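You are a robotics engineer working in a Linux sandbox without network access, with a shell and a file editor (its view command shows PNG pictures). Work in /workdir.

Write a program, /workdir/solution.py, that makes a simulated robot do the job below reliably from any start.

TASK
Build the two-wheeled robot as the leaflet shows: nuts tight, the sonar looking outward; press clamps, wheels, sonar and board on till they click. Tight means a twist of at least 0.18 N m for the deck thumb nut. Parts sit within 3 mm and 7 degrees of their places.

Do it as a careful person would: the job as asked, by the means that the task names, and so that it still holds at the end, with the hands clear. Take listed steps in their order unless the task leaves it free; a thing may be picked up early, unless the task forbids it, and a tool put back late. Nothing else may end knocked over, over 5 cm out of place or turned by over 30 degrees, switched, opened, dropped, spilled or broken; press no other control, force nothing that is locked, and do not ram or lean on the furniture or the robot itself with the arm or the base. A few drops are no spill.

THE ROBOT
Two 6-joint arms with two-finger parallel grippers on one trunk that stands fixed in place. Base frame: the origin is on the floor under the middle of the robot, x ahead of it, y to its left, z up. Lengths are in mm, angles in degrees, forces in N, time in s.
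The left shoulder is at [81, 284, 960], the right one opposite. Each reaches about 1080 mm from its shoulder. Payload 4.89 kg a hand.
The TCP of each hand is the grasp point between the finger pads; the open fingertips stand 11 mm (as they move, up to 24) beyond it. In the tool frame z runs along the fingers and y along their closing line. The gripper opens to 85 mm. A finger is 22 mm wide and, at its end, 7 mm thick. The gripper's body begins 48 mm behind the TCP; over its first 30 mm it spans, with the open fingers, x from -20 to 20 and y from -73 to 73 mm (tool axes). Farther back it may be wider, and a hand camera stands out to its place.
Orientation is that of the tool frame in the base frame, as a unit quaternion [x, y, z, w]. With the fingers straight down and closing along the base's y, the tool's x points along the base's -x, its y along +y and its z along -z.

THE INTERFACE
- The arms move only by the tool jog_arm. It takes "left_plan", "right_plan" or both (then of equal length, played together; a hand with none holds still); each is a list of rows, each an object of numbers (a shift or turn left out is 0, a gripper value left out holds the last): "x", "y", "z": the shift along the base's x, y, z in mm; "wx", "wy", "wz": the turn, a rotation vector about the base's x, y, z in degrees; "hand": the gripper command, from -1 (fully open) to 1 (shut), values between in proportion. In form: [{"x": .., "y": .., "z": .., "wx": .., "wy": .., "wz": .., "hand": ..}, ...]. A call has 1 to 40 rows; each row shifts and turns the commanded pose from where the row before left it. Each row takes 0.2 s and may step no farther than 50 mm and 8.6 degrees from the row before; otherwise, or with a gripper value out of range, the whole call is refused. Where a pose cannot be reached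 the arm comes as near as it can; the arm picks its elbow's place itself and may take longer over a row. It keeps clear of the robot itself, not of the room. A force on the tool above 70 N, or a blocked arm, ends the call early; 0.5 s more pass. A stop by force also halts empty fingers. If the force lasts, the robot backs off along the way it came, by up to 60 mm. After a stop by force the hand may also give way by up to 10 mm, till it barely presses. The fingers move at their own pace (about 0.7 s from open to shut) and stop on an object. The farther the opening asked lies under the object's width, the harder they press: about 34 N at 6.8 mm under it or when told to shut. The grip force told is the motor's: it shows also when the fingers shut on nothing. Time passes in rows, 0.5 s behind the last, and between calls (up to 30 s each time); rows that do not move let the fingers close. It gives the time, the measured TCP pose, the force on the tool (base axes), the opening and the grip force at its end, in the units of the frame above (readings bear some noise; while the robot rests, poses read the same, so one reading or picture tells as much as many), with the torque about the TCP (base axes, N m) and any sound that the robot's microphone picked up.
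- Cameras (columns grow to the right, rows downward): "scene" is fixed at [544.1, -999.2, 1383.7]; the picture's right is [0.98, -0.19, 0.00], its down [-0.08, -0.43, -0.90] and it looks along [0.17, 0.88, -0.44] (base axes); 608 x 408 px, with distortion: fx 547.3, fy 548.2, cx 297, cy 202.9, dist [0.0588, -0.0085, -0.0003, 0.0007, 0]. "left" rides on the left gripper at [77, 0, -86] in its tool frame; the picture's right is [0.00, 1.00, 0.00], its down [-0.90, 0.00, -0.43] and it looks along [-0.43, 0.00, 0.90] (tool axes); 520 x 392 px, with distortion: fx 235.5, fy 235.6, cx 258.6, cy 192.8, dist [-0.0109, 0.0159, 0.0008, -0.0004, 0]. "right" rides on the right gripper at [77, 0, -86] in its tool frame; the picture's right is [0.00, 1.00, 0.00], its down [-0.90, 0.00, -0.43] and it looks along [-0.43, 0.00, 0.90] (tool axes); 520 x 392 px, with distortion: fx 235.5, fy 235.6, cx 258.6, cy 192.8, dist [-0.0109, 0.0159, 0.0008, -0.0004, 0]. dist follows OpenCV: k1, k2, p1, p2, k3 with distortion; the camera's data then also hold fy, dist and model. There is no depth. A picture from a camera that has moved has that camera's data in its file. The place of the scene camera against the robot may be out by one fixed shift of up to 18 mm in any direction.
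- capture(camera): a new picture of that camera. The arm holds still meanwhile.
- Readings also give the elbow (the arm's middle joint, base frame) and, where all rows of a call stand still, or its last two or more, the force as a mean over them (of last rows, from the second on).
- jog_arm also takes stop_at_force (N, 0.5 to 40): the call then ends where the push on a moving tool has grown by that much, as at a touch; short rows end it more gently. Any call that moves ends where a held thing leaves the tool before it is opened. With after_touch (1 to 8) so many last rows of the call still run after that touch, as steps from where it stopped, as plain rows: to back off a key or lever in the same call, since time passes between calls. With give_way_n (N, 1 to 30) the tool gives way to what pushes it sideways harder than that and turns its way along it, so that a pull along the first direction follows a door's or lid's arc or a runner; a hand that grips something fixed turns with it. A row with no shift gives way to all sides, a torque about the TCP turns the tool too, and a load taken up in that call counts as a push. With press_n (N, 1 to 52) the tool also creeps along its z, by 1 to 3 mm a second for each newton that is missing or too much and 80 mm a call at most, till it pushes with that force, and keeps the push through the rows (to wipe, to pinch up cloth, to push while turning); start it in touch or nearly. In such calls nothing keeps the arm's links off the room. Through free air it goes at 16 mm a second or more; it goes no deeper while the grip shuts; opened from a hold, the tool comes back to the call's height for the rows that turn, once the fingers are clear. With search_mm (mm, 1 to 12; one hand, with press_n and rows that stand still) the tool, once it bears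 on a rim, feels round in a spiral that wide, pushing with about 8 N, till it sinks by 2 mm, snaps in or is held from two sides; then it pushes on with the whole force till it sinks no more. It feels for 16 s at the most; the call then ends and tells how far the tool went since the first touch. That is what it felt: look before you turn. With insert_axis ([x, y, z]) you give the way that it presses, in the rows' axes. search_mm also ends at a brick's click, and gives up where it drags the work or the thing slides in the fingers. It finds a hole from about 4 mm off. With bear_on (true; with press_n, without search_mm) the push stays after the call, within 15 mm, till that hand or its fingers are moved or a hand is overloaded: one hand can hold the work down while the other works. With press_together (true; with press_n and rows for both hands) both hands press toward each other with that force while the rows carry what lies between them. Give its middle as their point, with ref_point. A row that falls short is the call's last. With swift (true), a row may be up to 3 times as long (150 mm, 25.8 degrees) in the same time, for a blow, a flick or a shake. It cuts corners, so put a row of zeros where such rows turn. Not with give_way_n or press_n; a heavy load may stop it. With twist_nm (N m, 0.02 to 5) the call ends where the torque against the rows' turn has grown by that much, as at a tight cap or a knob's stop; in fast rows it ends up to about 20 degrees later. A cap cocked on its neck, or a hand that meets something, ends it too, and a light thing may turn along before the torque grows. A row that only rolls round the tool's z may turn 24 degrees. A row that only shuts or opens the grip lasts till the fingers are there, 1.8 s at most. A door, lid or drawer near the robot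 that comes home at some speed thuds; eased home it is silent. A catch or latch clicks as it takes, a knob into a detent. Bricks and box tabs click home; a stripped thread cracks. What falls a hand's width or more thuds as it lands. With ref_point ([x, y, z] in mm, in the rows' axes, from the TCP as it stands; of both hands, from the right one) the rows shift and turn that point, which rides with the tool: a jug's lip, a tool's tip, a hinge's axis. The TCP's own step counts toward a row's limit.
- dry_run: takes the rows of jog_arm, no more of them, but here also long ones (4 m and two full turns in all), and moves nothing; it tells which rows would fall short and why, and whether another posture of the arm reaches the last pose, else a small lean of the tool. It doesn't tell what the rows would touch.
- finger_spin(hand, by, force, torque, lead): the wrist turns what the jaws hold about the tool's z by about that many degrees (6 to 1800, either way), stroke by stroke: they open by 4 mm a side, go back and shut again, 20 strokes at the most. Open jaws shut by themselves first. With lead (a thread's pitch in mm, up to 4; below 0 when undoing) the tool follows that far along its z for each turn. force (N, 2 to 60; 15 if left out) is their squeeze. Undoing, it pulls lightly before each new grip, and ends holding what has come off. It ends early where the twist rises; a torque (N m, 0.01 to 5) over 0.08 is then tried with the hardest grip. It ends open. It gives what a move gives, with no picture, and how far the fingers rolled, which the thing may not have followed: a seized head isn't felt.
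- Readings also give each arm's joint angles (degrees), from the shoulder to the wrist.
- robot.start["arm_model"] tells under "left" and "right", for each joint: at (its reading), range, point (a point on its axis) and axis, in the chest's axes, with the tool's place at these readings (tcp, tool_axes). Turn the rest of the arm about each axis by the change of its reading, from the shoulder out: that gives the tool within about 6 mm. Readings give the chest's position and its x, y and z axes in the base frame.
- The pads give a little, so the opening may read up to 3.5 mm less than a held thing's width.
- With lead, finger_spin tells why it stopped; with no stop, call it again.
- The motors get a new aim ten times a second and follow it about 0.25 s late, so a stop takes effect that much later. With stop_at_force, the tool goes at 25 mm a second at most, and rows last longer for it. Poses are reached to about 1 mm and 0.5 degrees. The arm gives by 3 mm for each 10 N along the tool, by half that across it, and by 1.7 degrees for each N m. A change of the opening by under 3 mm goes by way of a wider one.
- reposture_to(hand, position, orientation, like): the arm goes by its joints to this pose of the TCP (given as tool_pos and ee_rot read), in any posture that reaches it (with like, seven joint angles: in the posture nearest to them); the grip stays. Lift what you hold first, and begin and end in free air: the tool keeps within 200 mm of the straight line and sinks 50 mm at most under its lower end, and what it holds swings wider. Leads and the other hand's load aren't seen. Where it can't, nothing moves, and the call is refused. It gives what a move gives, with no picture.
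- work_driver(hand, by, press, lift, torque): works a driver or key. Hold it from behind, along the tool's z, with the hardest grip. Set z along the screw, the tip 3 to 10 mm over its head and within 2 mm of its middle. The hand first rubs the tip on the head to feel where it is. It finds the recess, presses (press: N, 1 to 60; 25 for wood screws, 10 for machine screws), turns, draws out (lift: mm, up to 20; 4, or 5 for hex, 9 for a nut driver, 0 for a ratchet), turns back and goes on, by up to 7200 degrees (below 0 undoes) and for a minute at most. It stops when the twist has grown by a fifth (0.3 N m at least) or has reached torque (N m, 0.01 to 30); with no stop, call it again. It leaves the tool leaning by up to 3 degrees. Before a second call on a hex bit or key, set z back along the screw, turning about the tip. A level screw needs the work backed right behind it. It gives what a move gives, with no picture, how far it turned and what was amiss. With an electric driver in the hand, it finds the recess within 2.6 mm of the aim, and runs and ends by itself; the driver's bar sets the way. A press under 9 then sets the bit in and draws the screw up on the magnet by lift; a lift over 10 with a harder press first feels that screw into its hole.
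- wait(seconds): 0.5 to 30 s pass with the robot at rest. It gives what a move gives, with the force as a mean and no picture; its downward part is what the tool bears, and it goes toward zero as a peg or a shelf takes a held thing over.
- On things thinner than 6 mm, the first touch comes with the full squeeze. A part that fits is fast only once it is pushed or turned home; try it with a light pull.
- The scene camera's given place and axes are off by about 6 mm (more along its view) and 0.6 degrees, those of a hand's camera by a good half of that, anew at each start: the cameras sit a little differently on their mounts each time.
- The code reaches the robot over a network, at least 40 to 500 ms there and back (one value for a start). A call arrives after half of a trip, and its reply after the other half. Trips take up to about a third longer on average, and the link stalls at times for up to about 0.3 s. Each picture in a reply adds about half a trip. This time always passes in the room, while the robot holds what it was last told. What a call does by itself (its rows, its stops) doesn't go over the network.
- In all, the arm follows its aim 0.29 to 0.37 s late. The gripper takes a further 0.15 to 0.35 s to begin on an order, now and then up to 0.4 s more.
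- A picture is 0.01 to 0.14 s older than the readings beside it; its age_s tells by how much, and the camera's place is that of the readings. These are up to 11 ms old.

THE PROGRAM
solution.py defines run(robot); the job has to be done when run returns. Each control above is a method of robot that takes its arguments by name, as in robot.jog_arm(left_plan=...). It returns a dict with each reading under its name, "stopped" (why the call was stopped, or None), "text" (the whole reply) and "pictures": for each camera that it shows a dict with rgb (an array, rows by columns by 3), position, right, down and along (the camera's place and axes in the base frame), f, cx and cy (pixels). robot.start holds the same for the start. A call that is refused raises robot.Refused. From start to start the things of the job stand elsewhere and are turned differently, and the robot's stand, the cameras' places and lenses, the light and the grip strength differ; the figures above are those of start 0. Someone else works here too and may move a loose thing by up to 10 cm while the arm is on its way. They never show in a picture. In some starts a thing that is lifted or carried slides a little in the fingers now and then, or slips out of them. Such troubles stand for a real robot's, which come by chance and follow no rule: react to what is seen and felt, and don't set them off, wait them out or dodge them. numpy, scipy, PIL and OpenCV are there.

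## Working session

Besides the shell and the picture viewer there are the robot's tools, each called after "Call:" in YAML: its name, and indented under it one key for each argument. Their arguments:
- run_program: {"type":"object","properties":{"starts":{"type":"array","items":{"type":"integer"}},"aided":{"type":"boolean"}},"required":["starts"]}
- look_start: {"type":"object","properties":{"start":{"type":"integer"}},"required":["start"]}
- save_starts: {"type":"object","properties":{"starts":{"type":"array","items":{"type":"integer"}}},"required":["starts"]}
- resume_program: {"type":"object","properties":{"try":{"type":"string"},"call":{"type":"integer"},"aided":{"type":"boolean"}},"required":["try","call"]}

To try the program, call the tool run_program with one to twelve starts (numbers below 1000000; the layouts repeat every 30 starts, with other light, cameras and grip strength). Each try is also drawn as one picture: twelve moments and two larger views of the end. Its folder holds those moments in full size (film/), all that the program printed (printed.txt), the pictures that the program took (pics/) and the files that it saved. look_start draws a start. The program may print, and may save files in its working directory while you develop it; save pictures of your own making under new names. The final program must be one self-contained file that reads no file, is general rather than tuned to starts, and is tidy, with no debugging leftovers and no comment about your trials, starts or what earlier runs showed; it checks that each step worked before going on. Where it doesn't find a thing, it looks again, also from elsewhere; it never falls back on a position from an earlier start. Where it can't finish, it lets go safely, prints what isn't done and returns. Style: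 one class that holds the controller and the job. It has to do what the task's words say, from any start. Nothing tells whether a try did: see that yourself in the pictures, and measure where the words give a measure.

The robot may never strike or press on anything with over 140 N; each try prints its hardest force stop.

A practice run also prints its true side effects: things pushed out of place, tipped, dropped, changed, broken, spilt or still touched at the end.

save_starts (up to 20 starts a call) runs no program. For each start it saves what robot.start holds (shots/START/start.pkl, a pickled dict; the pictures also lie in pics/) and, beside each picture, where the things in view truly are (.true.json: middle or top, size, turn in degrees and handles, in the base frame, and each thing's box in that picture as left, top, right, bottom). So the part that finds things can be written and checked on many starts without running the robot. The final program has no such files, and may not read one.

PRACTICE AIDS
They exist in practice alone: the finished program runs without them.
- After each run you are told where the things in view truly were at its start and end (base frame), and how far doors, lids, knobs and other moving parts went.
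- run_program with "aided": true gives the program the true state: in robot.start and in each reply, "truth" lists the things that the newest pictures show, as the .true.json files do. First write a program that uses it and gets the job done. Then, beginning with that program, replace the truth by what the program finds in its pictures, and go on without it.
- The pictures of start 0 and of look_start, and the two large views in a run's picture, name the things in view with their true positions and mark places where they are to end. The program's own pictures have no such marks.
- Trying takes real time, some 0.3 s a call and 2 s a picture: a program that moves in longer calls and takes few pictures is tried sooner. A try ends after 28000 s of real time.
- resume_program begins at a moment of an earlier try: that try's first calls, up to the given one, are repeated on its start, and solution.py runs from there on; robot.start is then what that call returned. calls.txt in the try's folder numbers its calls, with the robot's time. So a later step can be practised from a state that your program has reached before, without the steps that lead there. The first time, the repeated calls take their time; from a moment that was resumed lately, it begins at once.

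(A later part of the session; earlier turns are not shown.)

```bash
cd /workdir; cat /tmp/mc0.txt | tail -40; OMP_NUM_THREADS=1 python dev/sum.py 033_ | head -150
```

```text
battery 0 [  -3. -200.] chassis gap 99 ['w50 g0.0 cost1.4 lean 0>0'] 0s
battery 1 [40. 37.] chassis gap 56 ['w50 g1.8 cost7.9 lean 40>50', 'w50 g0.0 cost1.5 lean 0>0'] 6s
battery 2 [-159.  164.] chassis gap 98 ['w30 g2.7 cost8.3 lean 50>40', 'w50 g0.0 cost1.3 lean 0>0'] 4s
motor 0 [ -90. -187.] chassis gap 87 ['w20 g0.0 cost3.2 lean 0>0'] 0s
motor 1 [  52. -257.] chassis gap 99 ['w20 g3.6 cost10.3 lean 50>40'] 1s
clamp 0 [   4. -194.] chassis gap 99 ['w28 g0.9 cost2.4 lean 0>0'] 0s
clamp 1 [-146.  136.] chassis gap 60 ['blocked'] 1s
clamp 2 [-73. 224.] chassis gap 99 ['w22 g2.7 cost8.5 lean 40>50', 'w28 g0.9 cost2.3 lean 0>0'] 1s
clamp 3 [ 41. 160.] chassis gap 99 ['w28 g1.8 cost7.8 lean 40>50', 'w28 g0.0 cost6.0 lean 40>50'] 4s
sonar 0 [31. 80.] chassis gap 47 ['w35 g1.8 cost3.6 lean 0>0', 'w46 g0.0 cost5.9 lean 40>50'] 3s
sonar 1 [ -4. -24.] chassis gap 12 ['blocked'] 0s
board 0 [  14. -244.] chassis gap 99 ['w18 g0.0 cost1.4 lean 0>0'] 0s
board 1 [ 16. -11.] chassis gap 16 ['no stopover'] 26s
board 2 [-27.  93.] chassis gap 37 ['w50 g2.7 cost4.2 lean 0>0', 'w24 g0.9 cost11.4 lean 40>50'] 70s
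deck 0 [ -41. -232.] chassis gap 99 ['w38 g0.0 cost1.3 lean 0>0'] 0s
deck 1 [  6. 248.] chassis gap 99 ['no stopover'] 6s
nut 0 [ -34. -244.] chassis gap 99 ['w26 g0.0 cost1.2 lean 0>0'] 0s
nut 1 [37. 50.] chassis gap 65 ['w26 g0.9 cost7.0 lean 40>50'] 0s
nut 2 [-3. 41.] chassis gap 19 ['w26 g5.4 cost11.6 lean 50>40', 'w26 g0.0 cost5.9 lean 40>50'] 16s
pillar 0 [-43. 188.] chassis gap 99 ['w16 g0.0 cost1.3 lean 0>0'] 0s
pillar 1 [ -83. -197.] chassis gap 83 ['w16 g3.6 cost10.6 lean 50>40'] 2s
wheel 0 [30. 39.] chassis gap 36 ['w52 g0.0 cost1.7 lean 0>0'] 0s
wheel 1 [  38. -248.] chassis gap 99 ['w52 g0.9 cost6.9 lean 40>50'] 0s
wheel 2 [ -88. -195.] chassis gap 99 ['w52 g1.8 cost7.5 lean 50>40', 'w52 g0.0 cost1.7 lean 0>0'] 2s
battery 0 [ -37. -167.] chassis gap 89 ['w50 g0.0 cost1.3 lean 0>0'] 0s
battery 1 [-157.  128.] chassis gap 60 ['w50 g1.8 cost3.2 lean 0>0', 'w50 g4.5 cost10.3 lean 50>40'] 34s
battery 2 [-18.  67.] chassis gap 13 ['w30 g2.7 cost8.7 lean 40>50', 'w50 g0.0 cost1.4 lean 0>0'] 6s
motor 0 [ 58. 254.] chassis gap 99 ['w20 g0.9 cost4.0 lean 10>10'] 0s
motor 1 [-91. 130.] chassis gap 63 ['w20 g3.6 cost9.6 lean 50>40'] 1s
clamp 0 [ -55. -146.] chassis gap 77 ['w28 g0.9 cost2.4 lean 0>0'] 0s
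clamp 1 [  55. -236.] chassis gap 99 ['w28 g0.0 cost1.6 lean 0>0', 'w28 g0.0 cost5.8 lean 40>50'] 2s
clamp 2 [ -73. -161.] chassis gap 86 ['w22 g2.7 cost8.4 lean 40>50', 'w28 g0.9 cost2.3 lean 0>0'] 1s
clamp 3 [-18. 135.] chassis gap 73 ['w28 g4.5 cost13.4 lean 50>40', 'w28 g0.0 cost6.6 lean 40>50'] 6s
sonar 0 [-151. -184.] chassis gap 92 ['w46 g0.9 cost4.6 lean 20>20', 'w46 g0.0 cost5.7 lean 50>40'] 1s
sonar 1 [-10. 202.] chassis gap 99 ['blocked'] 0s
board 0 [ -8. 248.] chassis gap 99 ['w18 g0.0 cost1.4 lean 0>0'] 0s
board 1 [  46. -243.] chassis gap 99 ['w50 g4.5 cost10.5 lean 50>40', 'w24 g0.9 cost11.5 lean 40>50'] 12s
board 2 [-89. 294.] chassis gap 99 ['w24 g0.9 cost11.5 lean 40>50'] 0s
deck 0 [ 57. -43.] chassis gap 38 ['w38 g0.0 cost1.6 lean 0>0'] 0s
deck 1 [51. 62.] chassis gap 24 ['no stopover'] 10s
033_start1044 | prep#66 Pr:son put 2 Pl:cla put 2 Pr:pil put 2 Pr:pil put 2 Pl:cha put 2 | batt#173 Pr h1/1 0 | moto#200 Pr 1 | moto#226 Pl s.67 Pl h1/1 0 | clam#265 Plg0.9 12 SNAP 0 | clam#294 Plg0.9 SNAP -0 | whee#317 Pr 1 st SNAP -1 | whee#351 Pl 1 st SNAP -1 | sona#385 Pl40>50 5 SNAP prT | pill#420 Pr -0 | pill#448 Pr 0 | deck#476 Pl 0 | nut#501 Pl -0 -0 st [it turns too hard, or the strokes slip, at about 0.22 N m 35] | nut#560 Pr 0 1 st !!nut is not tight#623 | nut#631 1 st [it turns too hard, or the strokes slip, at about 0.24 N m 41] | boar#661 Pr SNAP 1 |end t2256 calls 690 pics 150 real 2790 cpu 128
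033_start1045 | prep#83 Pl:bat put 2 Pr:boa put 1 Pl:pil put 3 Pr:cha put 2 | batt#184 Pl s.72 Pl 0 | moto#229 Pr 1 | moto#258 Pl 6 1 | clam#293 Prg0.9 SNAP 1 | clam#322 Plg0.9 SNAP 1 | whee#351 Pr 2 st SNAP -1 | whee#385 Pl 2 st SNAP -1 | sona#422 Pr48>50 h3/3 5 SNAP prT | pill#458 Pl 0 | pill#489 Pr -0 | deck#526 Pl4>10g0.9 0 | nut#556 Pl 3 0 1 st [the twist at the wrist rose to the torque asked for 353.0] | nut#619 Pr h1/1 0 2 st [the twist at the wrist rose to the torque asked for 354.0] | boar#685 Pr SNAP 2 |end t1656 calls 722 pics 146 real 1916 cpu 195
033_start1046 | prep#54 Pr:boa put 2 Pl:nut put 2 Pl:pil put 2 Pl:cha put 2 | batt#128 Pl 1 | moto#153 Pr 1 | moto#179 Pl 1 | clam#204 Prg0.9 SNAP 0 | clam#225 Plg0.9 SNAP 0 | whee#252 Pr 2 st SNAP -1 | whee#284 Pl 2 st SNAP -1 | sona#316 Prg1.8 put 2 Pr50>40 h2/3 5 SNAP prT | pill#365 Pl 0 | pill#389 Pl 0 | deck#416 Pl13>0 0 | nut#441 Pr 0 2 st [the twist at the wrist rose to the torque asked for 352.0] | nut#492 Pl 0 2 st [the twist at the wrist rose to the torque asked for 358.0] | boar#546 Pr SNAP 1 |end t1612 calls 572 pics 139 real 1990 cpu 169
033_start1050 | prep#73 Pl:bat put 3 Pr:nut put 2 Pl:cha put 2 | batt#130 Pl 1 | moto#156 Prg0.9 7 1 | moto#186 Pl 1 | clam#214 Prg0.9 SNAP 0 | clam#239 Plg0.9 SNAP 1 | whee#262 Pr 1 st SNAP -1 | whee#299 Pl 2 st SNAP -0 | sona#336 Pr put 2 Pr50>40 h1/3 5 SNAP prT | pill#387 Pl 0 | pill#414 Pr h1/0 1 | deck#440 Pl8>0 0 | nut#468 Pr h2/1 -0 2 st [the twist at the wrist rose to the torque asked for 380.0] | nut#524 Pl 0 2 st [the twist at the wrist rose to the torque asked for 354.0] | boar#582 Pr h2/2 SNAP 2 |end t1656 calls 615 pics 138 real 1760 cpu 115
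033_start1051 | prep#72 Pl:dec put 2 Pr:cha put 2 | batt#118 Pl h1/1 -0 | moto#143 Pr [stopped in row 5 (right hand): the held thing left the tool;] !!motor slipped out of finge#155 | moto#161 s.71 Pr 1 | moto#191 Pl 6 6 1 | clam#229 Prg0.9 SNAP 0 | clam#254 Plg0.9 SNAP -0 | whee#278 Pr 2 st SNAP 0 | whee#310 Pl 2 st SNAP -1 | sona#345 Pr put 3 Pr50>40 h1/4 8 5 SNAP prT | pill#401 Pr h7/9 44 44 h7/10 0 | pill#438 Pl20>20 0 | deck#465 Pl -0 | nut#494 Pl -0 0 st [the twist at the wrist rose to the torque asked for 377.0] | nut#546 Pr h2/0 0 1 st [the twist at the wrist rose to the torque asked for 352.0] | boar#603 Pr SNAP 1 |end t1615 calls 637 pics 150 real 1826 cpu 162
033_start1077 | prep#54 Pl:nut put 2 Pl:pil put 2 Pr:cha put 2 | batt#111 Pl 0 | moto#135 Pr 1 | moto#160 Pl 6 6 0 | clam#196 Pr9>0g0.9 h1/0 12 12 SNAP 1 | clam#227 Plg0.9 s.68 Plg0.9 SNAP 0 | whee#262 Pr 2 st SNAP -2 | whee#295 Pl 2 st SNAP -1 | sona#330 Pr50>40 h1/2 6 SNAP prT | pill#361 Pl 1 | pill#386 Pr 0 | deck#411 Pl 0 | nut#437 Pl 0 1 st [the twist at the wrist rose to the torque asked for 475.0] | nut#488 Pl 0 2 st [the twist at the wrist rose to the torque asked for 394.0] | boar#540 Pr h2/2 6 6 8 SNAP 2 |end t1505 calls 582 pics 152 real 1771 cpu 147
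033_start1078 | prep#75 Pr:pil put 2 Pr:pil put 2 Pr:cha put 2 | batt#139 Pl 0 | moto#163 Pr [stopped in row 8 (right hand): the held thing left the tool;] !!motor slipped out of finge#178 | moto#183 s- s.75 Pr 1 | moto#218 Pl 1 | clam#243 Prg0.9 12 SNAP 0 | clam#270 Pl8>0g0.9 SNAP 1 | whee#294 Pr [stopped in row 11 (right hand): the held thing left the tool] !!wheel slipped out of finge#308 | whee#316 s.87 Pr 2 st SNAP -1 | whee#352 Pl 2 st SNAP -0 | sona#388 Prg1.8 put [stopped in row 11 (right hand): the held thing left the tool] !!sonar slipped out of finge#405 | sona#410 s.87 Pr50>40 h2/5 8 5 SNAP prT | pill#450 Pr h2/1 0 | pill#477 Pr 0 | deck#504 Pl 0 | nut#530 Pl 0 1 st [the twist at the wrist rose to the torque asked for 376.0] | nut#582 Pr 1 2 st [the twist at the wrist rose to the torque asked for 400.0] | boar#637 Pr [stopped in row 14 (right hand): the held thing left the tool] !!board slipped out of finge#653 | boar#658 s- s.70 Pr SNAP 2 |end t1817 calls 699 pics 173 real 1975 cpu 172
033_start1079 | prep#81 Pr:cha put 2 | batt#109 Pl 1 | moto#138 Pr [stopped in row 5 (right hand): the held thing left the tool;] !!motor slipped out of finge#155 | moto#161 s.60 Pr h1/1 6 1 | moto#198 Pl 1 | clam#226 Prg0.9 12 11 12 SNAP 0 | clam#273 Plg0.9 SNAP 1 | whee#301 Pr 1 st SNAP -1 | whee#335 Pl h1/1 2 st SNAP -1 | sona#375 Pr put [stopped in row 17 (right hand): the held thing left the tool] !!sonar slipped out of finge#393 | sona#398 s.70 Pr47>50g0.9 h3/1 5 SNAP prT | pill#438 Pl 1 | pill#465 Pl -0 | deck#493 Pl13>20g4.5 -0 | nut#520 Pl -1 1 st [it turns too hard, or the strokes slip, at about 0.23 N m 47] | nut#579 Pr h2/0 0 0 st [the twist at the wrist rose to the torque asked for 366.0] | boar#650 Pr8>0g1.8 SNAP 2 |end t1827 calls 679 pics 149 real 1968 cpu 147
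```

```bash
cd /workdir; wc -l src/*.py; cat src/d_job.py
```

```text
  318 src/a_geo.py
  361 src/b_vis.py
  169 src/c_plan.py
  637 src/d_job.py
 1485 total


# ---------------------------------------------------------------- the job

def step_of(name, seat, rim, caught, clicks=False, way=-EZ):
    """A part's seat on the chassis and the way in. It may first touch a rim that far before the seat,
    and it has entered once it is less than caught from it."""
    return Record(kind=KINDS[name], seat=seat, rim=rim, caught=caught, clicks=clicks, way=way, part=None, done=False)


def leaflet_steps():
    return [step_of('battery', shift(-35, 0, 22), 4, 2),
            *[step_of('motor', side @ shift(0, 32, 26), 8, 2.5) for side in HALF],
            *[step_of('clamp', side @ shift(0, 26, 26.3), 24, 4, True) for side in HALF],
            *[step_of('wheel', side @ shift(0, 58, 26.4), 10.5, 4, True, moved(side, -EY)) for side in HALF],
            step_of('sonar', shift(68.2, 0, 36), 9.5, 7.5, True),
            *[step_of('pillar', shift(x, 0, 28), 48, 3) for x in STUDS],
            step_of('deck', shift(-14, 0, 44), 16, 3),
            *[step_of('nut', shift(x, 0, 62), 5, 2.5) for x in STUDS],
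            step_of('board', shift(-14, 0, 48.5), 7.5, 4.5, True)]


RETRY_OFFSETS = [(0, 0), (0, 0), (0, 0.9), (0, -0.9), (0.9, 0), (-0.9, 0), (1, 1), (-1, -1), (1, -1), (-1, 1), (0, 2), (0, -2), (2, 0), (-2, 0)]
TRAVEL_HEIGHT = 64
DECK_TOP, NUT_WIDTH = 49, 25.6
TIGHT = 0.25


class Setback(Exception):
    """Something did not go as planned; the step may be tried again."""


def other_hand(hand):
    return HANDS[1 - HANDS.index(hand)]


def nearer_hand(point):
    return 'left' if point[1] > 0 else 'right'


class Builder:
    """Controls both arms and does the job."""

    def __init__(self, robot):
        self.robot, self.readings = robot, dict(robot.start)
        self.errors = np.zeros((2, 9))
        self.aims = {hand: self.tool(hand) for hand in HANDS}
        self.steps = leaflet_steps()
        self.fixtures, self.parts, self.last_views = [], [], {}
        self.middle = self.work_place = self.chassis = self.load = self.holder = None
        self.clicked, self.attempt = False, 0

    # ------------------------------------------------------------ what is known

    def told_tool(self, hand):
        return pose(self.readings[f'{hand}_tool_pos'], Rotation.from_quat(self.readings[f'{hand}_ee_rot']).as_matrix())

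    def tool(self, hand):
        return pose(self.errors[HANDS.index(hand), 6:] - TABLE_HEIGHT * EZ) @ self.told_tool(hand)

    def width(self, hand):
        return self.readings[f'{hand}_width']

    def hand_body(self, hand):
        return body(hand_model(round(self.width(hand)), True), self.tool(hand))

    def others(self, *left_out):
        return self.fixtures + [part for part in self.parts if all(part is not thing for thing in left_out)]

    def loose_parts(self):
        return [part for part in self.parts if part.seat is None and part is not self.chassis]

    def zone(self, T=None):
        return body(MODELS['work zone'], self.chassis.T if T is None else T)

    def set_chassis(self, T):
        self.chassis.T = T
        for part in self.parts:
            if part.seat is not None:
                part.T = T @ part.seat

    # ------------------------------------------------------------ moving

    def call(self, control, **arguments):
        """Calls a control, takes in its readings and checks that what is carried is still held."""
        try:
            reply = getattr(self.robot, control)(**arguments)
        except self.robot.Refused as refusal:
            raise Setback(f'{control} was refused: {refusal}')
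        self.readings.update(reply)
        self.clicked |= 'snap' in str(reply.get('heard'))
        if reply.get('stopped') or control == 'finger_spin':
            self.aims = {hand: self.tool(hand) if f'{hand}_plan' in arguments or arguments.get('hand') == hand else self.aims[hand] for hand in HANDS}
        if self.load:
            load = self.load
            load.part.T = self.tool(load.hand) @ load.hold
            if self.width(load.hand) < max(load.width - 6, load.width / 3):
                self.load = None
                self.aims[load.hand] = self.tool(load.hand)
                load.part.T = shift(*load.part.T[:2, 3]) @ load.part.kind.rests[0]
                raise Setback(f'the {load.part.kind.name} slipped out of the fingers')
        return reply

    def jog(self, hand, path, stride=48.0, **options):
        """Moves a tool through poses; tells whether it was stopped on the way."""
        rows, last = [], self.aims[hand]
        for T in path:
            change = np.r_[T[:3, 3] - last[:3, 3], rotation_vector(T @ inverse(last))]
            count = int(max(np.linalg.norm(change[:3]) / stride, np.linalg.norm(change[3:]) / 8.3)) + 1
            rows += [dict(zip(('x', 'y', 'z', 'wx', 'wy', 'wz'), (change / count).tolist()))] * count
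            last = T
        for i in range(0, len(rows), 38):
            if self.call('jog_arm', **{f'{hand}_plan': rows[i:i + 38] + [{}, {}]}, **options)['stopped']:
                return True
        error = inverse(last) @ self.tool(hand)
        share = 1 if np.linalg.norm(error[:3, 3]) > 8 else 0.3
        self.aims[hand] = last @ twist(share * np.r_[error[:3, 3], rotation_vector(error)])
        return False

    def move(self, hand, *path):
        """Moves through free air and checks that the tool arrives."""
        for poses in (path, path[-1:], path[-1:]):
            if self.jog(hand, poses):
                raise Setback(f'the {hand} arm was stopped: {self.readings["stopped"]}')
            if distance(self.tool(hand), path[-1]) < 1.5:
                return
        if distance(self.tool(hand), path[-1]) > 4:
            raise Setback(f'the {hand} arm fell short')

    def feel(self, hand, goal, stride, force=3):
        """Moves slowly toward a pose, till a light touch; tells how far the tool stays short of it."""
        way = unit(goal[:3, 3] - self.aims[hand][:3, 3])
        self.jog(hand, [goal], stride, stop_at_force=force)
        return (goal[:3, 3] - self.tool(hand)[:3, 3]) @ way

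    def set_opening(self, hand, width):
        if abs(self.width(hand) - width) > 1.5:
            self.call('jog_arm', **{f'{hand}_plan': [{'hand': float(np.clip(1 - width / 42.5, -1, 1))}]})

    def reshape(self, hand, width):
        """Opens or shuts the empty fingers, after rising as far as they need for it."""
        shapes = [hand_model(round(between), False) for between in np.linspace(self.width(hand), width, 4)]
        if abs(self.width(hand) - width) > 1.5:
            for height in range(0, 150, 15):
                if all(gap(shape, shift(z=height) @ self.aims[hand], self.others(), 6) >= 6 for shape in shapes):
                    break
            if height:
                self.rise(hand, height)
            self.set_opening(hand, width)

    def route(self, hand, goal, height):
        """Poses from the tool's aim to a goal, along which the hand and its load keep above a height."""
        start = self.aims[hand]
        ends = np.array([np.r_[T[:3, 3], T[:3, 2], roll_of(hand, T)] for T in (start, goal)])
        count = int(max(distance(start, goal) / 40, (angle_between(start[:3, 2], goal[:3, 2]) + abs(ends[1, 6] - ends[0, 6])) / 8)) + 2
        poses = [tool_at(hand, mix[:3], unit(mix[3:6]), mix[6]) for mix in np.linspace(*ends, count)]
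        return [shift(z=max(0, height - min(lowest(moving.shape, moving.T) for moving in self.moving(hand, T)))) @ T for T in poses]

    def moving(self, hand, T):
        """A hand and its load, if the tool were at a pose."""
        carried = [body(self.load.part.shape, T @ self.load.hold)] if self.load and self.load.hand == hand else []
        return [body(hand_model(round(self.width(hand)), True), T), *carried]

    def is_clear(self, hand, T, margin):
        things = self.others(self.load and self.load.hand == hand and self.load.part) + [self.hand_body(other_hand(hand))]
        return arm_gap(hand, T, things) > margin and all(gap(moving.shape, moving.T, things, margin) >= margin for moving in self.moving(hand, T))

    def travel(self, hand, goal):
        """Takes a tool up, over everything, and down to a goal. The other hand makes room if it is idle."""
        other = other_hand(hand)
        if not (self.holder == other or self.load and self.load.hand == other):
            self.park(other)
        self.fly(hand, goal)

    def free_path(self, hand, goal):
        """The lowest route to a goal that is clear of everything, or None."""
        for margin, height in itertools.product((15, 4), range(TRAVEL_HEIGHT, 220, 22)):
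            path = self.route(hand, goal, height)
            if all(self.is_clear(hand, T, margin) for T in path):
                return [*path, goal]

    def fly(self, hand, goal):
        path = self.free_path(hand, goal)
        if not path:
            raise Setback(f'the {hand} hand has no free way')
        self.move(hand, *path)

    def park(self, hand):
        home = tool_at(hand, np.array([440, 400 * SIDES[hand], 200.0]), -EZ, 0)
        if distance(self.tool(hand), home) > 10:
            self.fly(hand, home)

    def rise(self, hand, height):
        self.move(hand, shift(z=height) @ self.aims[hand])

    # ------------------------------------------------------------ looking

    def look(self, hand):
        view = make_view(self.call('capture', camera=hand)['pictures'][hand], hand, self.told_tool(hand), self.width(hand))
        view.other_hand = [self.hand_body(other_hand(hand))]
        aim(view, self.errors[HANDS.index(hand)])
        self.last_views[hand] = view
        return view

    def look_at(self, hand, point, roll, far, leans=(0, 15, 30, 45)):
        """A picture with the fingers pointing at a point from about that far; they lean outward if they must."""
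        outward = unit(point * (1, 1, 0) - (60, 420 * SIDES[hand], 0))
        for further, lean, turned in itertools.product((0, 40, 90), np.radians(leans), (roll, roll / 3)):
            along = outward * np.sin(lean) - EZ * np.cos(lean)
            T = tool_at(hand, point - along * (far + further), along, turned)
            things = self.others()
            if np.isfinite(effort(hand, T)) and gap(hand_model(85, True), T, things, 20) >= 20 and arm_gap(hand, T, things) > 20:
                self.reshape(hand, 85)
                self.travel(hand, T)
                return [self.look(hand)]
        return []

    def scan(self, xs, ys, roll, far):
        """Pictures from above a grid of places."""
        points = [np.array([x, y, 0.0]) for i, y in enumerate(ys) for x in xs[::(-1) ** i]]
        return [view for point in points for view in self.look_at(nearer_hand(point), point, roll, far)]

    def scan_bench(self, roll):
        return self.scan(self.middle[0] + np.array([-120, 30, 180]), self.middle[1] + np.array([350, 115, -115, -350]), roll, 150)

    def bench_area(self):
        return (self.middle[0] - 220, self.middle[0] + 300), both(520, self.middle[1])

    def add_parts(self, kinds, views):
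        """Adds the parts of these kinds that are still missing; tells whether all are there now."""
        for kind in kinds:
            for _ in range(kind.count - sum(part.kind is kind for part in self.parts)):
                found = search(kind, views, self.bench_area(), self.others())
                if found:
                    self.parts.append(Record(kind=kind, shape=kind.shape, T=found.T, seat=None))
        return all(sum(part.kind is kind for part in self.parts) == kind.count for kind in kinds)

    def set_fixtures(self, views):
        trays = find_trays(views, ((400, 1100), (-640, 600)))
        if not trays:
            raise Setback('the trays are not to be seen')
        self.middle = (trays[0].T[:3, 3] + trays[1].T[:3, 3]) / 2
        self.fixtures = [*trays, body(MODELS['next place'], pose(trays[0].T[:3, 3])), *filter(None, [find_leaflet(views, self.middle)])]

    def survey(self):
        """Finds the trays, the leaflet and all the parts, and calibrates the cameras on the chassis."""
        self.parts, self.fixtures, self.chassis = [], [], None
        views = self.scan([570, 770], [130, -130], 30 * self.attempt, 200)
        self.set_fixtures(views)
        views += self.scan_bench(0)
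        self.set_fixtures(views)
        if not (self.add_parts([KINDS['chassis']], views) or self.add_parts([KINDS['chassis']], self.scan_bench(60))):
            raise Setback('the chassis is not to be seen')
        self.chassis = self.parts[0]
        self.calibrate_cameras()
        for view in views:
            aim(view, self.errors[HANDS.index(view.hand)])
        for fixture in self.fixtures[:2]:
            fixture.T = flat_fit(fixture.shape, fixture.T, views).T
        for roll in (60, -60):
            if self.add_parts(KINDS.values(), views):
                return
            views += self.scan_bench(roll)
        self.add_parts(KINDS.values(), views)

    def calibrate_cameras(self):
        for _ in range(3):
            point = middle_of(self.chassis)
            views = [view for hand in HANDS[::-1] for roll, leans in ((-85, (0, 15, 30)), (0, (35, 20)), (85, (0, 15, 30)))
                     for view in self.look_at(hand, point, roll, 90, leans)]
            found = flat_fit(self.chassis.shape, self.chassis.T, views)
            errors = calibrate(views, self.errors, [found])
            if min(agreement(found.shape, found.T, [view]) for view in views) > BELIEVABLE:
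                self.errors, self.chassis.T = errors, found.T
                self.aims = {hand: self.tool(hand) for hand in HANDS}
                return
            self.inspect(self.chassis, nearer_hand(point))
        raise Setback('the cameras do not agree on the chassis')

    def refine(self, part, views):
        """Fits a loose part to the views; tells whether the newest of them shows it there."""
        if part is self.chassis:
            return self.follow_chassis(views)
        others = self.others(part)
        found = close_fit(part.shape, part.T, views, others)
        found = levelled(part.kind, polish(part.shape, found, views, others) if found.merit > 0.3 else found, views, others)
        found.merit = agreement(part.shape, found.T, views[:2], others)
        if credit(part.kind, found, others) < BELIEVABLE or edge_agreement(part.shape, found.T, views[-1], others)[0] < 0.35:
            return False
        part.T = yellow_side_found(part.shape, found.T, views, others) if part.kind.name == 'wheel' else found.T
        return True

    def follow_chassis(self, views):
        """Fits the chassis, with what is on it, to the views; tells whether they show it there."""
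        others = self.others(self.chassis)
        found = flat_fit(self.chassis.shape, self.chassis.T, views, others)
        if min(found.merit, agreement(found.shape, found.T, views[-1:], others) + 0.05) < BELIEVABLE:
            return False
        self.set_chassis(found.T)
< truncated lines 305-346 >
...------------------------- picking and placing

    def close_on(self, hand, T, width):
        """Lowers the open fingers to a pose and shuts them; checks that they hold something that wide."""
        self.move(hand, shift(z=18) @ T)
        if self.feel(hand, T, 3) > 2.5:
            self.rise(hand, 30)
            raise Setback('the fingers met something on their way down')
        opening = self.width(hand)
        self.set_opening(hand, -5)
        if not max(width - 4.5, width / 3) < self.width(hand) < width + 2.5:
            self.let_go(hand, opening)
            raise Setback('the fingers did not close on the part')

    def let_go(self, hand, opening):
        self.load = None if self.load and self.load.hand == hand else self.load
        self.set_opening(hand, opening)
        self.rise(hand, 35)

    def pick(self, part, plan, views):
        """Grips a part as planned; tells whether it was still there."""
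        hand, grip = plan.hand, plan.grip
        self.reshape(hand, plan.pick.opening)
        self.travel(hand, shift(z=35) @ plan.pick.T)
        before = part.T
        if not self.refine(part, views + [self.look(hand)]) or distance(part.T, before) > 2.5 or np.linalg.norm(rotation_vector(inverse(before) @ part.T)) > 30:
            return False
        part.T = part.T @ part.kind.likes[plan.pick.like]
        self.close_on(hand, part.T @ grip.T, grip.width)
        hold = inverse(grip.T)
        hold[[0, 2], 3] = (inverse(self.tool(hand)) @ part.T)[[0, 2], 3]
        hold = hold @ inverse(part.kind.likes[plan.put.like])
        self.load = Record(hand=hand, part=part, hold=hold, width=grip.width, opening=plan.put.opening, origin=self.tool(hand) @ hold)
        self.jog(hand, [shift(z=25) @ self.aims[hand]], 10)
        return True

    def tool_for(self, target):
        """Where the tool must be for its load to be at a target."""
        return target @ inverse(self.load.hold)

    def put_down(self, target):
        load = self.load
        self.travel(load.hand, shift(z=16) @ self.tool_for(target))
        self.feel(load.hand, shift(z=-4) @ self.tool_for(target), 2.5)
        self.let_go(load.hand, load.opening)

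    def fetch(self, part, goal=None, reserved=()):
        """Picks a part up with a grip that suits its goal, by way of a free spot if need be.
        With no goal, it is only moved to a free spot outside the reserved room."""
        for _ in range(7):
            plan = goal and plan_move(part, goal, self.others(part))
            views = self.inspect(part, plan.hand if plan else nearer_hand(middle_of(part)))
            others, spot = self.others(part), None
            plan = goal and plan_move(part, goal, others)
            if not plan and can_be_gripped(part, others) and part is not self.chassis:
                spots = free_spots(part, self.middle, [*others, *reserved, self.zone(), self.zone(self.work_place)])
                spot, plan = plan_stopover(part, goal, list(itertools.islice(spots, 12)), others)
            if not plan and not reserved and self.make_room(part):
                continue
            if not plan:
                raise Setback(f'the {part.kind.name} cannot be gripped')
            if self.pick(part, plan, views):
                if spot is not None:
                    self.put_down(spot)
                if spot is None or not goal:
                    return
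        raise Setback(f'the {part.kind.name} could not be picked up')

    def make_room(self, part):
        """Moves away a loose neighbour that may keep the fingers from a part; tells whether there was one."""
        near = [other for other in self.loose_parts() if other is not part and apart(part.shape, part.T, [other], 45) < 45
                and can_be_gripped(other, self.others(other))]
        if near:
            neighbour = min(near, key=lambda other: (not can_be_gripped(part, self.others(part, other)), apart(part.shape, part.T, [other], 45)))
            self.fetch(neighbour, reserved=[self.zone(shift(*middle_of(part)[:2]))])
        return bool(near)

    # ------------------------------------------------------------ building

    def in_the_way(self, T):
        return [part for part in self.loose_parts() if gap(part.shape, shift(z=3) @ part.T, [self.zone(T)], 1) <= 0]

    def choose_work_place(self):
        """A pose for the chassis between the trays, its front toward the robot, in good reach and with few parts in the way."""
        def cost(T):
            cramped = gap(MODELS['work zone'], shift(z=4) @ T, self.fixtures, 1) <= 0 or T[0, 3] - self.middle[0] > 15 or abs(heading(T)) < 160
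            return (len(self.in_the_way(T)) + 0.8 * (T is not self.chassis.T) + 10 * cramped + max(0, T[0, 3] - 700) / 12
                    + max(0, 600 - T[0, 3]) / 80 + abs(T[1, 3] - self.middle[1]) / 100)
        places = [pose(self.middle + (x, y, 0)) @ turn(EZ, 180) for x in range(-115, 11, 12) for y in (-12, 0, 12)]
        return min([self.chassis.T, *places], key=cost)

    def prepare(self):
        """Puts the chassis where both hands can work on it, with no loose part close by."""
        self.work_place = self.choose_work_place()
        for part in self.in_the_way(self.work_place):
            self.fetch(part)
        if distance(self.chassis.T, self.work_place) > 12 or abs(heading(inverse(self.chassis.T) @ self.work_place)) > 10:
            self.fetch(self.chassis, goal_at(self.work_place))
            self.put_down(self.work_place)
            self.inspect(self.chassis, nearer_hand(self.middle))

    def steady(self, hand, base, points, busy):
        """Holds the chassis down with the shut fingertips, at one of its points on a base part,
        clear of the poses that the other hand will take."""
        fingers, things, before = hand_model(0, True), self.others(), self.chassis.T
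        self.reshape(hand, 0)
        stances = [T for T in pressing_poses(hand, moved(before, np.array(points, float))) if arm_gap(hand, T, things + busy) > 20
                   and gap(fingers, T, self.others(base), 3) >= 3 and gap(fingers, shift(z=7) @ T, things, 4) >= 4]
        for room, T in itertools.product((30, 18, 8), stances):
            if all(apart(fingers, near, busy, room) >= room for near in (T, backed_off(T))) and self.free_path(hand, backed_off(T)):
                break
        else:
            raise Setback('the chassis cannot be held')
        self.fly(hand, backed_off(T))
        if not self.follow_chassis([self.look(hand)]):
            raise Setback('the chassis has moved')
        T, self.holder = self.chassis.T @ inverse(before) @ T, hand
        self.move(hand, shift(z=7) @ T)
        if abs(self.feel(hand, shift(z=-4) @ T, 2) - 4) > 3:
            raise Setback('the fingers did not find the chassis')
        self.call('jog_arm', **{f'{hand}_plan': [{}] * 8}, press_n=20, bear_on=True, insert_axis=[0, 0, -1])

    def stop_steadying(self):
        if self.holder:
            hand, self.holder = self.holder, None
            self.aims[hand] = self.tool(hand)
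            self.jog(hand, [shift(z=10) @ self.aims[hand], shift(z=10) @ backed_off(self.aims[hand])], 8)
            self.aims[hand] = self.tool(hand)

    def press(self, hand, way):
        """Pushes harder step by step, till the part clicks."""
        for _ in range(14):
            if self.clicked or -way @ self.readings[f'{hand}_ft_force'] > 22:
                break
            self.jog(hand, [pose(way) @ self.aims[hand]])
        return self.clicked

    def insert(self, step):
        """Brings the carried part before its seat, lines it up by the camera and pushes it home."""
        hand, helper = self.load.hand, other_hand(self.load.hand)
        sideways = np.array([EX, np.cross(EX, step.way)])

        def before_seat(ahead, offset=(0, 0)):
            return self.tool_for(self.chassis.T @ pose(offset @ sideways - ahead * step.way) @ step.seat)

        def line_up():
            views = [self.look(hand), self.look(helper)]
            if not self.holder:
                self.refine_hold(views)
            if not self.follow_chassis(views):
                raise Setback('the chassis has moved')

        self.travel(hand, shift(z=8) @ before_seat(step.rim + 8))
        busy = [body(hand_model(round(self.load.opening), True), T) for T in (before_seat(0), shift(z=35) @ before_seat(0), self.tool(hand))]
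        self.watch(helper, busy)
        if step.kind.name == 'wheel':
            line_up()
            self.steady(helper, self.steps[0].part, [(-35, -8 * np.sign(step.seat[1, 3]), 32)], busy)
        self.clicked = False
        for tries, offset in enumerate(RETRY_OFFSETS):
            line_up()
            self.move(hand, before_seat(step.rim + 3.5, offset))
            force = (6 if self.holder else 3) + min(tries / 2, 3)
            short = self.feel(hand, before_seat(-2, offset), 1.5 + step.rim / 20, force) - 2
            if self.clicked or short < step.caught and (not step.clicks or self.press(hand, self.chassis.T[:3, :3] @ step.way)):
                return
            self.jog(hand, [before_seat(step.rim + 3.5, offset)], 6)
        raise Setback(f'the {step.kind.name} does not go in')

    def is_seated(self, part, hand):
        """Tells by the cameras whether a part lies in its seat."""
        views = [self.look(hand), self.look(other_hand(hand))]
        for roll in (-60, 60, None):
            if self.follow_chassis(views):
                others = self.others(part)
                T = fit(part.shape, part.T, views, (1, 1, 1, 2, 2, 2), others)
                error = inverse(part.T) @ T
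                if (agreement(part.shape, T, views, others) > BELIEVABLE and np.linalg.norm(error[:3, 3]) < 2.2
                        and np.linalg.norm(rotation_vector(error)) < 5):
                    return True
            if roll is not None:
                views += self.look_at(hand, middle_of(part), roll, 95)
        return False

    def choose_part(self, step, target):
        """The loose part that suits a step best; the bench is searched again if none is known."""
        if not any(part.kind is step.kind for part in self.loose_parts()):
            self.add_parts([step.kind], self.scan_bench(25 * self.attempt - 50))
        choice = [part for part in self.loose_parts() if part.kind is step.kind]
        if not choice:
            raise Setback(f'no {step.kind.name} was found')
        twins = [other for other in self.steps if other.kind is step.kind and other.part is None and other is not step]
        return min(choice, key=lambda part: distance(part.T, target) - sum(distance(part.T, self.chassis.T @ twin.seat) for twin in twins))

    def goal_of(self, step):
        """Where a step's part goes. A wheel is brought by the hand on its side, which leaves the other room to hold the chassis."""
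        T = self.chassis.T @ step.seat
        if step.kind.name != 'wheel':
            return goal_at(T)
        room = body(MODELS['holder room'], self.chassis.T @ shift(y=-45 * np.sign(step.seat[1, 3])))
        return goal_at(T, [nearer_hand(T[:3, 3] - self.chassis.T[:3, 3])], [room])

    def mount(self, step):
        goal = self.goal_of(step)
        part = self.choose_part(step, goal.T)
        self.fetch(part, goal)
        hand = self.load.hand
        self.insert(step)
        self.let_go(hand, self.load.opening)
        self.stop_steadying()
        part.seat = step.seat
        self.set_chassis(self.chassis.T)
        if not (step.clicks or self.is_seated(part, hand)):
            part.seat = None
            raise Setback(f'the {part.kind.name} does not lie in its seat')
        step.part = part

    def tighten(self, nut):
        """Spins a nut down its stud till it is tight, while the other hand holds the chassis."""
        def round_nut(hand, roll=0):
            return tool_at(hand, np.r_[nut.T[:2, 3], DECK_TOP + 3.5 + tip_length(NUT_WIDTH)], -EZ, roll)

        hand = sorted(HANDS, key=lambda hand: effort(hand, round_nut(hand)))[self.attempt % 3 == 2]
        corners = [(x, y, 12) for x in ((-66, -60) if nut.seat[0, 3] > 0 else (48, 56)) for y in both(39)]
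        strokes = [body(hand_model(40, True), round_nut(hand, roll)) for roll in range(-150, 126, 25)]
        self.park(hand)
        self.steady(other_hand(hand), self.chassis, corners, strokes)
        self.reshape(hand, 60)
        self.travel(hand, shift(z=38) @ round_nut(hand))
        if not self.follow_chassis([self.look(hand)]):
            raise Setback('the chassis has moved')
        self.set_opening(hand, 38)
        self.close_on(hand, round_nut(hand), NUT_WIDTH)
        for _ in range(7):
            reason = self.call('finger_spin', hand=hand, by=600, lead=1, force=25, torque=TIGHT)['stopped'] or ''
            if reason:
                break
            self.move(hand, round_nut(hand))
        self.let_go(hand, 40)
        self.stop_steadying()
        twists = [float(number) for number in re.findall(r'([\d.]+) N m', reason)] + [TIGHT] * ('torque asked' in reason)
        if max(twists, default=0) < (0.2 if self.attempt < 3 else 0.18):
            raise Setback('the nut is not tight')
        nut.seat = shift(*nut.seat[:2, 3], 56)
        self.set_chassis(self.chassis.T)
        if not self.is_seated(nut, hand):
            raise Setback('the nut is not down on the deck')

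    def do_step(self, step):
        if step.part is None:
            self.mount(step)
        if step.kind.name == 'nut':
            self.tighten(step.part)
        step.done = True

    def free_hands(self):
        """Puts what is carried back where it lay, and lets go of the chassis."""
        if self.load:
            self.put_down(self.load.origin)
        self.stop_steadying()

    def persist(self, action, *arguments):
        """Does something, and after a setback puts things in order and does it again."""
        for self.attempt in range(8):
            try:
                self.free_hands()
                if self.attempt and self.chassis:
                    self.inspect(self.chassis, nearer_hand(middle_of(self.chassis)))
                return action(*arguments)
            except Setback as setback:
                print(f'Setback: {setback}.')
        raise Setback('too many setbacks')

    def build(self):
        try:
            self.persist(self.survey)
            self.persist(self.prepare)
            for step in self.steps:
                self.persist(self.do_step, step)
        except Setback:
            print('Not done:', ', '.join(step.kind.name for step in self.steps if not step.done))
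        self.withdraw()

    def withdraw(self):
        """Lets go of everything and takes both hands away from the work."""
        for _ in range(3):
            try:
                self.free_hands()
                for hand in HANDS:
                    self.park(hand)
                return
            except Setback as setback:
                print(f'Setback: {setback}.')


def run(robot):
    Builder(robot).build()
```

```bash
cd /workdir; sed -n 300,350p src/d_job.py; ls runs | tail -12 2>/dev/null; ls
```

```text
        return True

    def inspect(self, part, hand):
        """Looks closely at a part from two sides. If it has gone, looks for it around there, then on the whole bench."""
        for attempt in range(4):
            point = middle_of(part)
            views = self.look_at(hand, point, -50, 85) + self.look_at(hand, point, 50, 85)
            if views and self.refine(part, views):
                return views
            others = [thing for thing in self.others(part) if part is not self.chassis or getattr(thing, 'seat', None) is None]
            area = both(150, point[0]), both(150, point[1])
            found = attempt == 0 and search(part.kind, views, area, others)
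            if not found:
                views += self.scan(both(50, point[0]), both(60, point[1]), 30 * attempt, 150)
                found = search(part.kind, views, area, others, (2, 14, 30, 50))
            found = found or search(part.kind, views + self.scan_bench(30 * attempt), self.bench_area(), others)
            if found:
                part.T = found.T
                self.set_chassis(self.chassis.T)
                hand = nearer_hand(middle_of(part))
        raise Setback(f'the {part.kind.name} is not to be seen')

    def refine_hold(self, views):
        """Fits the carried part to both hands' pictures, in case it has slid in the fingers."""
        load, tool = self.load, self.tool(self.load.hand)
        load.part.T = slid_fit(load.part, tool @ shift(z=tip_length(load.width) - 5), views, self.others(load.part))
        load.hold = inverse(tool) @ load.part.T

    def watch(self, hand, busy):
        """Brings a hand's camera to where it sees the carried part from the side."""
        part, carrier, things = self.load.part, self.load.hand, self.others() + busy
        eye = view_from(self.last_views[carrier], self.tool(carrier)).camera[:3, 3]
        view = view_from(self.last_views[hand], self.tool(hand))
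        view.fingers, view.other_hand = hand_model(85, False), [self.hand_body(carrier)]
        self.reshape(hand, 85)
        for T in watching_poses(view, part, eye, self.others(part)):
            path = gap(hand_model(85, True), T, things, 18) >= 18 and arm_gap(hand, T, things) > 25 and self.free_path(hand, T)
            if path:
                return self.move(hand, *path)
        raise Setback('the other hand finds no place to look from')

    # ------------------------------------------------------------ picking and placing

    def close_on(self, hand, T, width):
        """Lowers the open fingers to a pose and shuts them; checks that they hold something that wide."""
        self.move(hand, shift(z=18) @ T)
        if self.feel(hand, T, 3) > 2.5:
            self.rise(hand, 30)
            raise Setback('the fingers met something on their way down')
        opening = self.width(hand)
        self.set_opening(hand, -5)
030_start1067
030_start1072
031_start1072
032_start1064
033_start1044
033_start1045
033_start1046
033_start1050
033_start1051
033_start1077
033_start1078
033_start1079
dev
pics
runs
shots
solution.py
src
start0
```

```bash
cd /workdir; cat dev/sum.py; cat dev/mk.sh; cat dev/hook.py
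```

```text
import sys,glob,re
for run in sorted(glob.glob('/workdir/runs/*'+sys.argv[1]+'*')):
    out=[]
    for l in open(run+'/trace.txt'):
        w=l.split()
        if 'do_step' in l or l.strip().endswith('prepare'): out.append('| %s%s'%(w[-1][:4],w[1]))
        elif 'SETBACK' in l: out.append('!!'+' '.join(w[2:])[:34].replace('the ','')+w[0])
        elif ' pick ' in l:
            m=re.search(r'lean (\d+)>(\d+)',l); out.append('P'+w[3][0]+(':'+w[2][:3] if not any(w[2][:4] in o for o in [x for x in out if x[0]=='|'][-1:]) else '')+('' if max(int(m[1]),int(m[2]))<6 else '%s>%s'%(m[1],m[2]))+('' if w[5]=='g0.0' else w[5]))
        elif ' put ' in l: out.append('put')
        elif ' hold ' in l and not re.search(r'hold \[-?0.0, -?0.0, -?0.0\]',l):
            v=[float(x) for x in re.findall(r'-?\d+\.\d+',l)]; d=sum(x*x for x in v[:3])**.5; r=sum(x*x for x in v[3:6])**.5
            if d>1.2 or r>3: out.append('h%.0f/%.0f'%(d,r))
        elif ' feel ' in l: out.append('%.0f'%(float(w[2])-2))
        elif ' press ' in l: out.append('pr'+w[2][0])
        elif 'heard' in l: out.append(w[-1].upper())
        elif ' steady ' in l: out.append('st')
        elif 'search' in l and out: out.append('s'+('-' if 'None' in l else re.search(r"'0(\.\d\d)",l)[1]))
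        elif 'stopped' in l: out.append('['+' '.join(w[2:])[:60]+']')
        elif l.startswith('end'): out.append('|'+l.strip())
        elif 'Error' in l: out.append(l.strip())
    s=' '.join(out); s=re.sub(r'((?:\| \w{3,4})#\d+ [^|]*!![^|#]*#\d+ )(?:\| \w{3,4}#\d+ [^|]*!![^|#]*#\d+ ){3,}',r'\1(…) ',s) if len(sys.argv)<3 else s
    print(run.split('/')[-1],s)
#!/bin/bash
# mk.sh [STOP|final]
cd /workdir
if [ "$1" = final ]; then cat src/[a-d]_*.py > solution.py; else (cat src/[a-d]_*.py dev/hook.py; echo "STOP = '$1'") > solution.py; fi
python -c "import ast;ast.parse(open('solution.py').read())"; wc -l solution.py


# ---- development harness
import pickle, time, traceback
LOG = {'views': [], 'events': []}
_OUT = open('trace.txt', 'w')
def _p(*a): print(*a, file=_OUT, flush=True)
def _s(T): return '[%.1f %.1f %.1f|%.1f %.1f %.1f]' % (*T[:3, 3], *Rotation.from_matrix(T[:3, :3]).as_euler('xyz', degrees=True))
def _d(T): return '[%.2f %.2f %.2f|%.1f %.1f %.1f]' % (*T[:3, 3], *rotation_vector(T))
_NAMES = {'battery': 'pack', 'sonar': 'head'}
_search = search
def search(kind, views, *a):
    t = time.process_time(); f = _search(kind, views, *a); _p('  search', kind.name, len(views), f and ('%.2f' % f.merit, _s(f.T)), '%.0fs' % (time.process_time() - t)); return f
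import warnings; warnings.simplefilter('ignore')
class Dev(Builder):
    n = 0; truth = {}
    def call(self, control, **a):
        self.n += 1; r = None
        try:
            r = Builder.call(self, control, **a); return r
        finally:
            R = self.readings
            if R.get('stopped') and (control != 'jog_arm' or 'force' not in R['stopped'] or 'stop_at_force' not in a): _p('   #%d stopped' % self.n, R['stopped'][:200], R.get('fingers rolled', ''))
            if r and r.get('heard'): _p('   #%d heard' % self.n, r['heard'])
    def look(self, hand):
        v = Builder.look(self, hand); v.n = self.n
        LOG['views'].append(dict(n=self.n, hand=hand, tool=v.told_tool, width=self.width(hand), errors=self.errors.copy(), truth=self.readings.get('truth'),
            things=[(next(k for k, m in MODELS.items() if m is t.shape), t.T.copy(), getattr(t, 'seat', None) is not None) for t in self.others()],
            load=self.load and (self.load.part.kind.name, self.load.hold.copy()), other=(self.tool(other_hand(hand)), self.width(other_hand(hand)))))
        return v
    def tr(self, part):
        m = middle_of(part); L = [np.array(t['centre']) - (0, 0, 740) - m for t in self.readings.get('truth') or [] if t['name'].endswith(_NAMES.get(part.kind.name, part.kind.name))]
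        return 'truth%s' % min(L, key=np.linalg.norm).round(1).tolist() if L else ''
    def survey(self):
        Builder.survey(self); _p('t%.0f survey' % self.readings['t'], self.errors.round(1).tolist(), self.middle.round())
        for p in self.parts: _p('   ', p.kind.name, _s(p.T))
    def refine(self, part, views):
        T = part.T; ok = Builder.refine(self, part, views)
        if part is not self.chassis: _p('  #%d refine' % self.n, part.kind.name, ok, _s(part.T), 'd%.1f' % distance(T, part.T), ['%.2f' % agreement(part.shape, part.T, [v], self.others(part)) for v in views], self.tr(part))
        return ok
    def follow_chassis(self, views):
        T = self.chassis.T; ok = Builder.follow_chassis(self, views)
        _p('  #%d chassis' % self.n, ok, _d(inverse(T) @ self.chassis.T), '%.2f' % agreement(self.chassis.shape, self.chassis.T, views, self.others(self.chassis)), self.tr(self.chassis)); return ok
    def refine_hold(self, views):
        H = self.load.hold; m = self.load.part.shape.middle; Builder.refine_hold(self, views); G = self.load.hold
        _p('  #%d hold' % self.n, (moved(G, m) - moved(H, m)).round(2).tolist(), rotation_vector(G @ inverse(H)).round(1).tolist(), ['%.2f' % agreement(self.load.part.shape, self.load.part.T, [v], self.others(self.load.part)) for v in views], self.tr(self.load.part))
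    def pick(self, part, plan, views):
        lean = lambda T: angle_between(T[:3, 2], -EZ)
        _p('  #%d pick' % self.n, part.kind.name, plan.hand, 'w%.0f g%.1f cost%.1f lean %.0f>%.0f roll %.0f>%.0f open %.0f>%.0f' % (plan.grip.width, plan.grip.cost, plan.cost, lean(plan.pick.T), lean(plan.put.T), roll_of(plan.hand, plan.pick.T), roll_of(plan.hand, plan.put.T), plan.pick.opening, plan.put.opening))
        r = Builder.pick(self, part, plan, views)
        if r and part is self.chassis: _p('  weight', self.readings[plan.hand + '_ft_force'])
        return r
    def put_down(self, target):
        _p('  #%d put' % self.n, _s(target)); Builder.put_down(self, target)
    def feel(self, hand, goal, *a):
        r = Builder.feel(self, hand, goal, *a)
        if self.readings['stopped'] or self.load: _p('  #%d feel %.1f' % (self.n, r), (self.tool(hand) - goal)[:3, 3].round(1).tolist(), self.readings[hand + '_ft_force'], self.readings[hand + '_wrist_torque'], bool(self.readings['stopped']), self.width(hand))
        return r
    def press(self, hand, way):
        n = self.n; T = self.tool(hand); r = Builder.press(self, hand, way); _p('  #%d press' % self.n, r, self.n - n, '%.1f' % distance(T, self.tool(hand)), self.readings[hand + '_ft_force']); return r
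    def steady(self, hand, *a):
        Builder.steady(self, hand, *a); _p('  #%d steady' % self.n, hand, _s(inverse(self.chassis.T) @ self.tool(hand)), self.readings[hand + '_ft_force'])
    def stop_steadying(self):
        if self.holder: _p('  #%d unsteady' % self.n, self.readings[self.holder + '_ft_force'])
        Builder.stop_steadying(self)
    def persist(self, action, *a):
        def wrapped(*a):
            _p('t%.0f #%d' % (self.readings['t'], self.n), action.__name__, a[0].kind.name if a else '')
            try: return action(*a)
            except Setback as e: _p('  #%d SETBACK' % self.n, e); raise
        if STOP and (a[0].kind.name if a else action.__name__) == STOP: raise Setback('stop')
        return Builder.persist(self, wrapped, *a)
def run(robot):
    t0 = time.time(); d = Dev(robot)
    try: d.build()
    except Exception: _p(traceback.format_exc()); print(traceback.format_exc()[-600:])
    _p('end t%.0f calls %d pics %d real %.0f cpu %.0f' % (d.readings['t'], d.n, len(LOG['views']), time.time() - t0, time.process_time()))
    pickle.dump(LOG, open('log.pkl', 'wb'))
```

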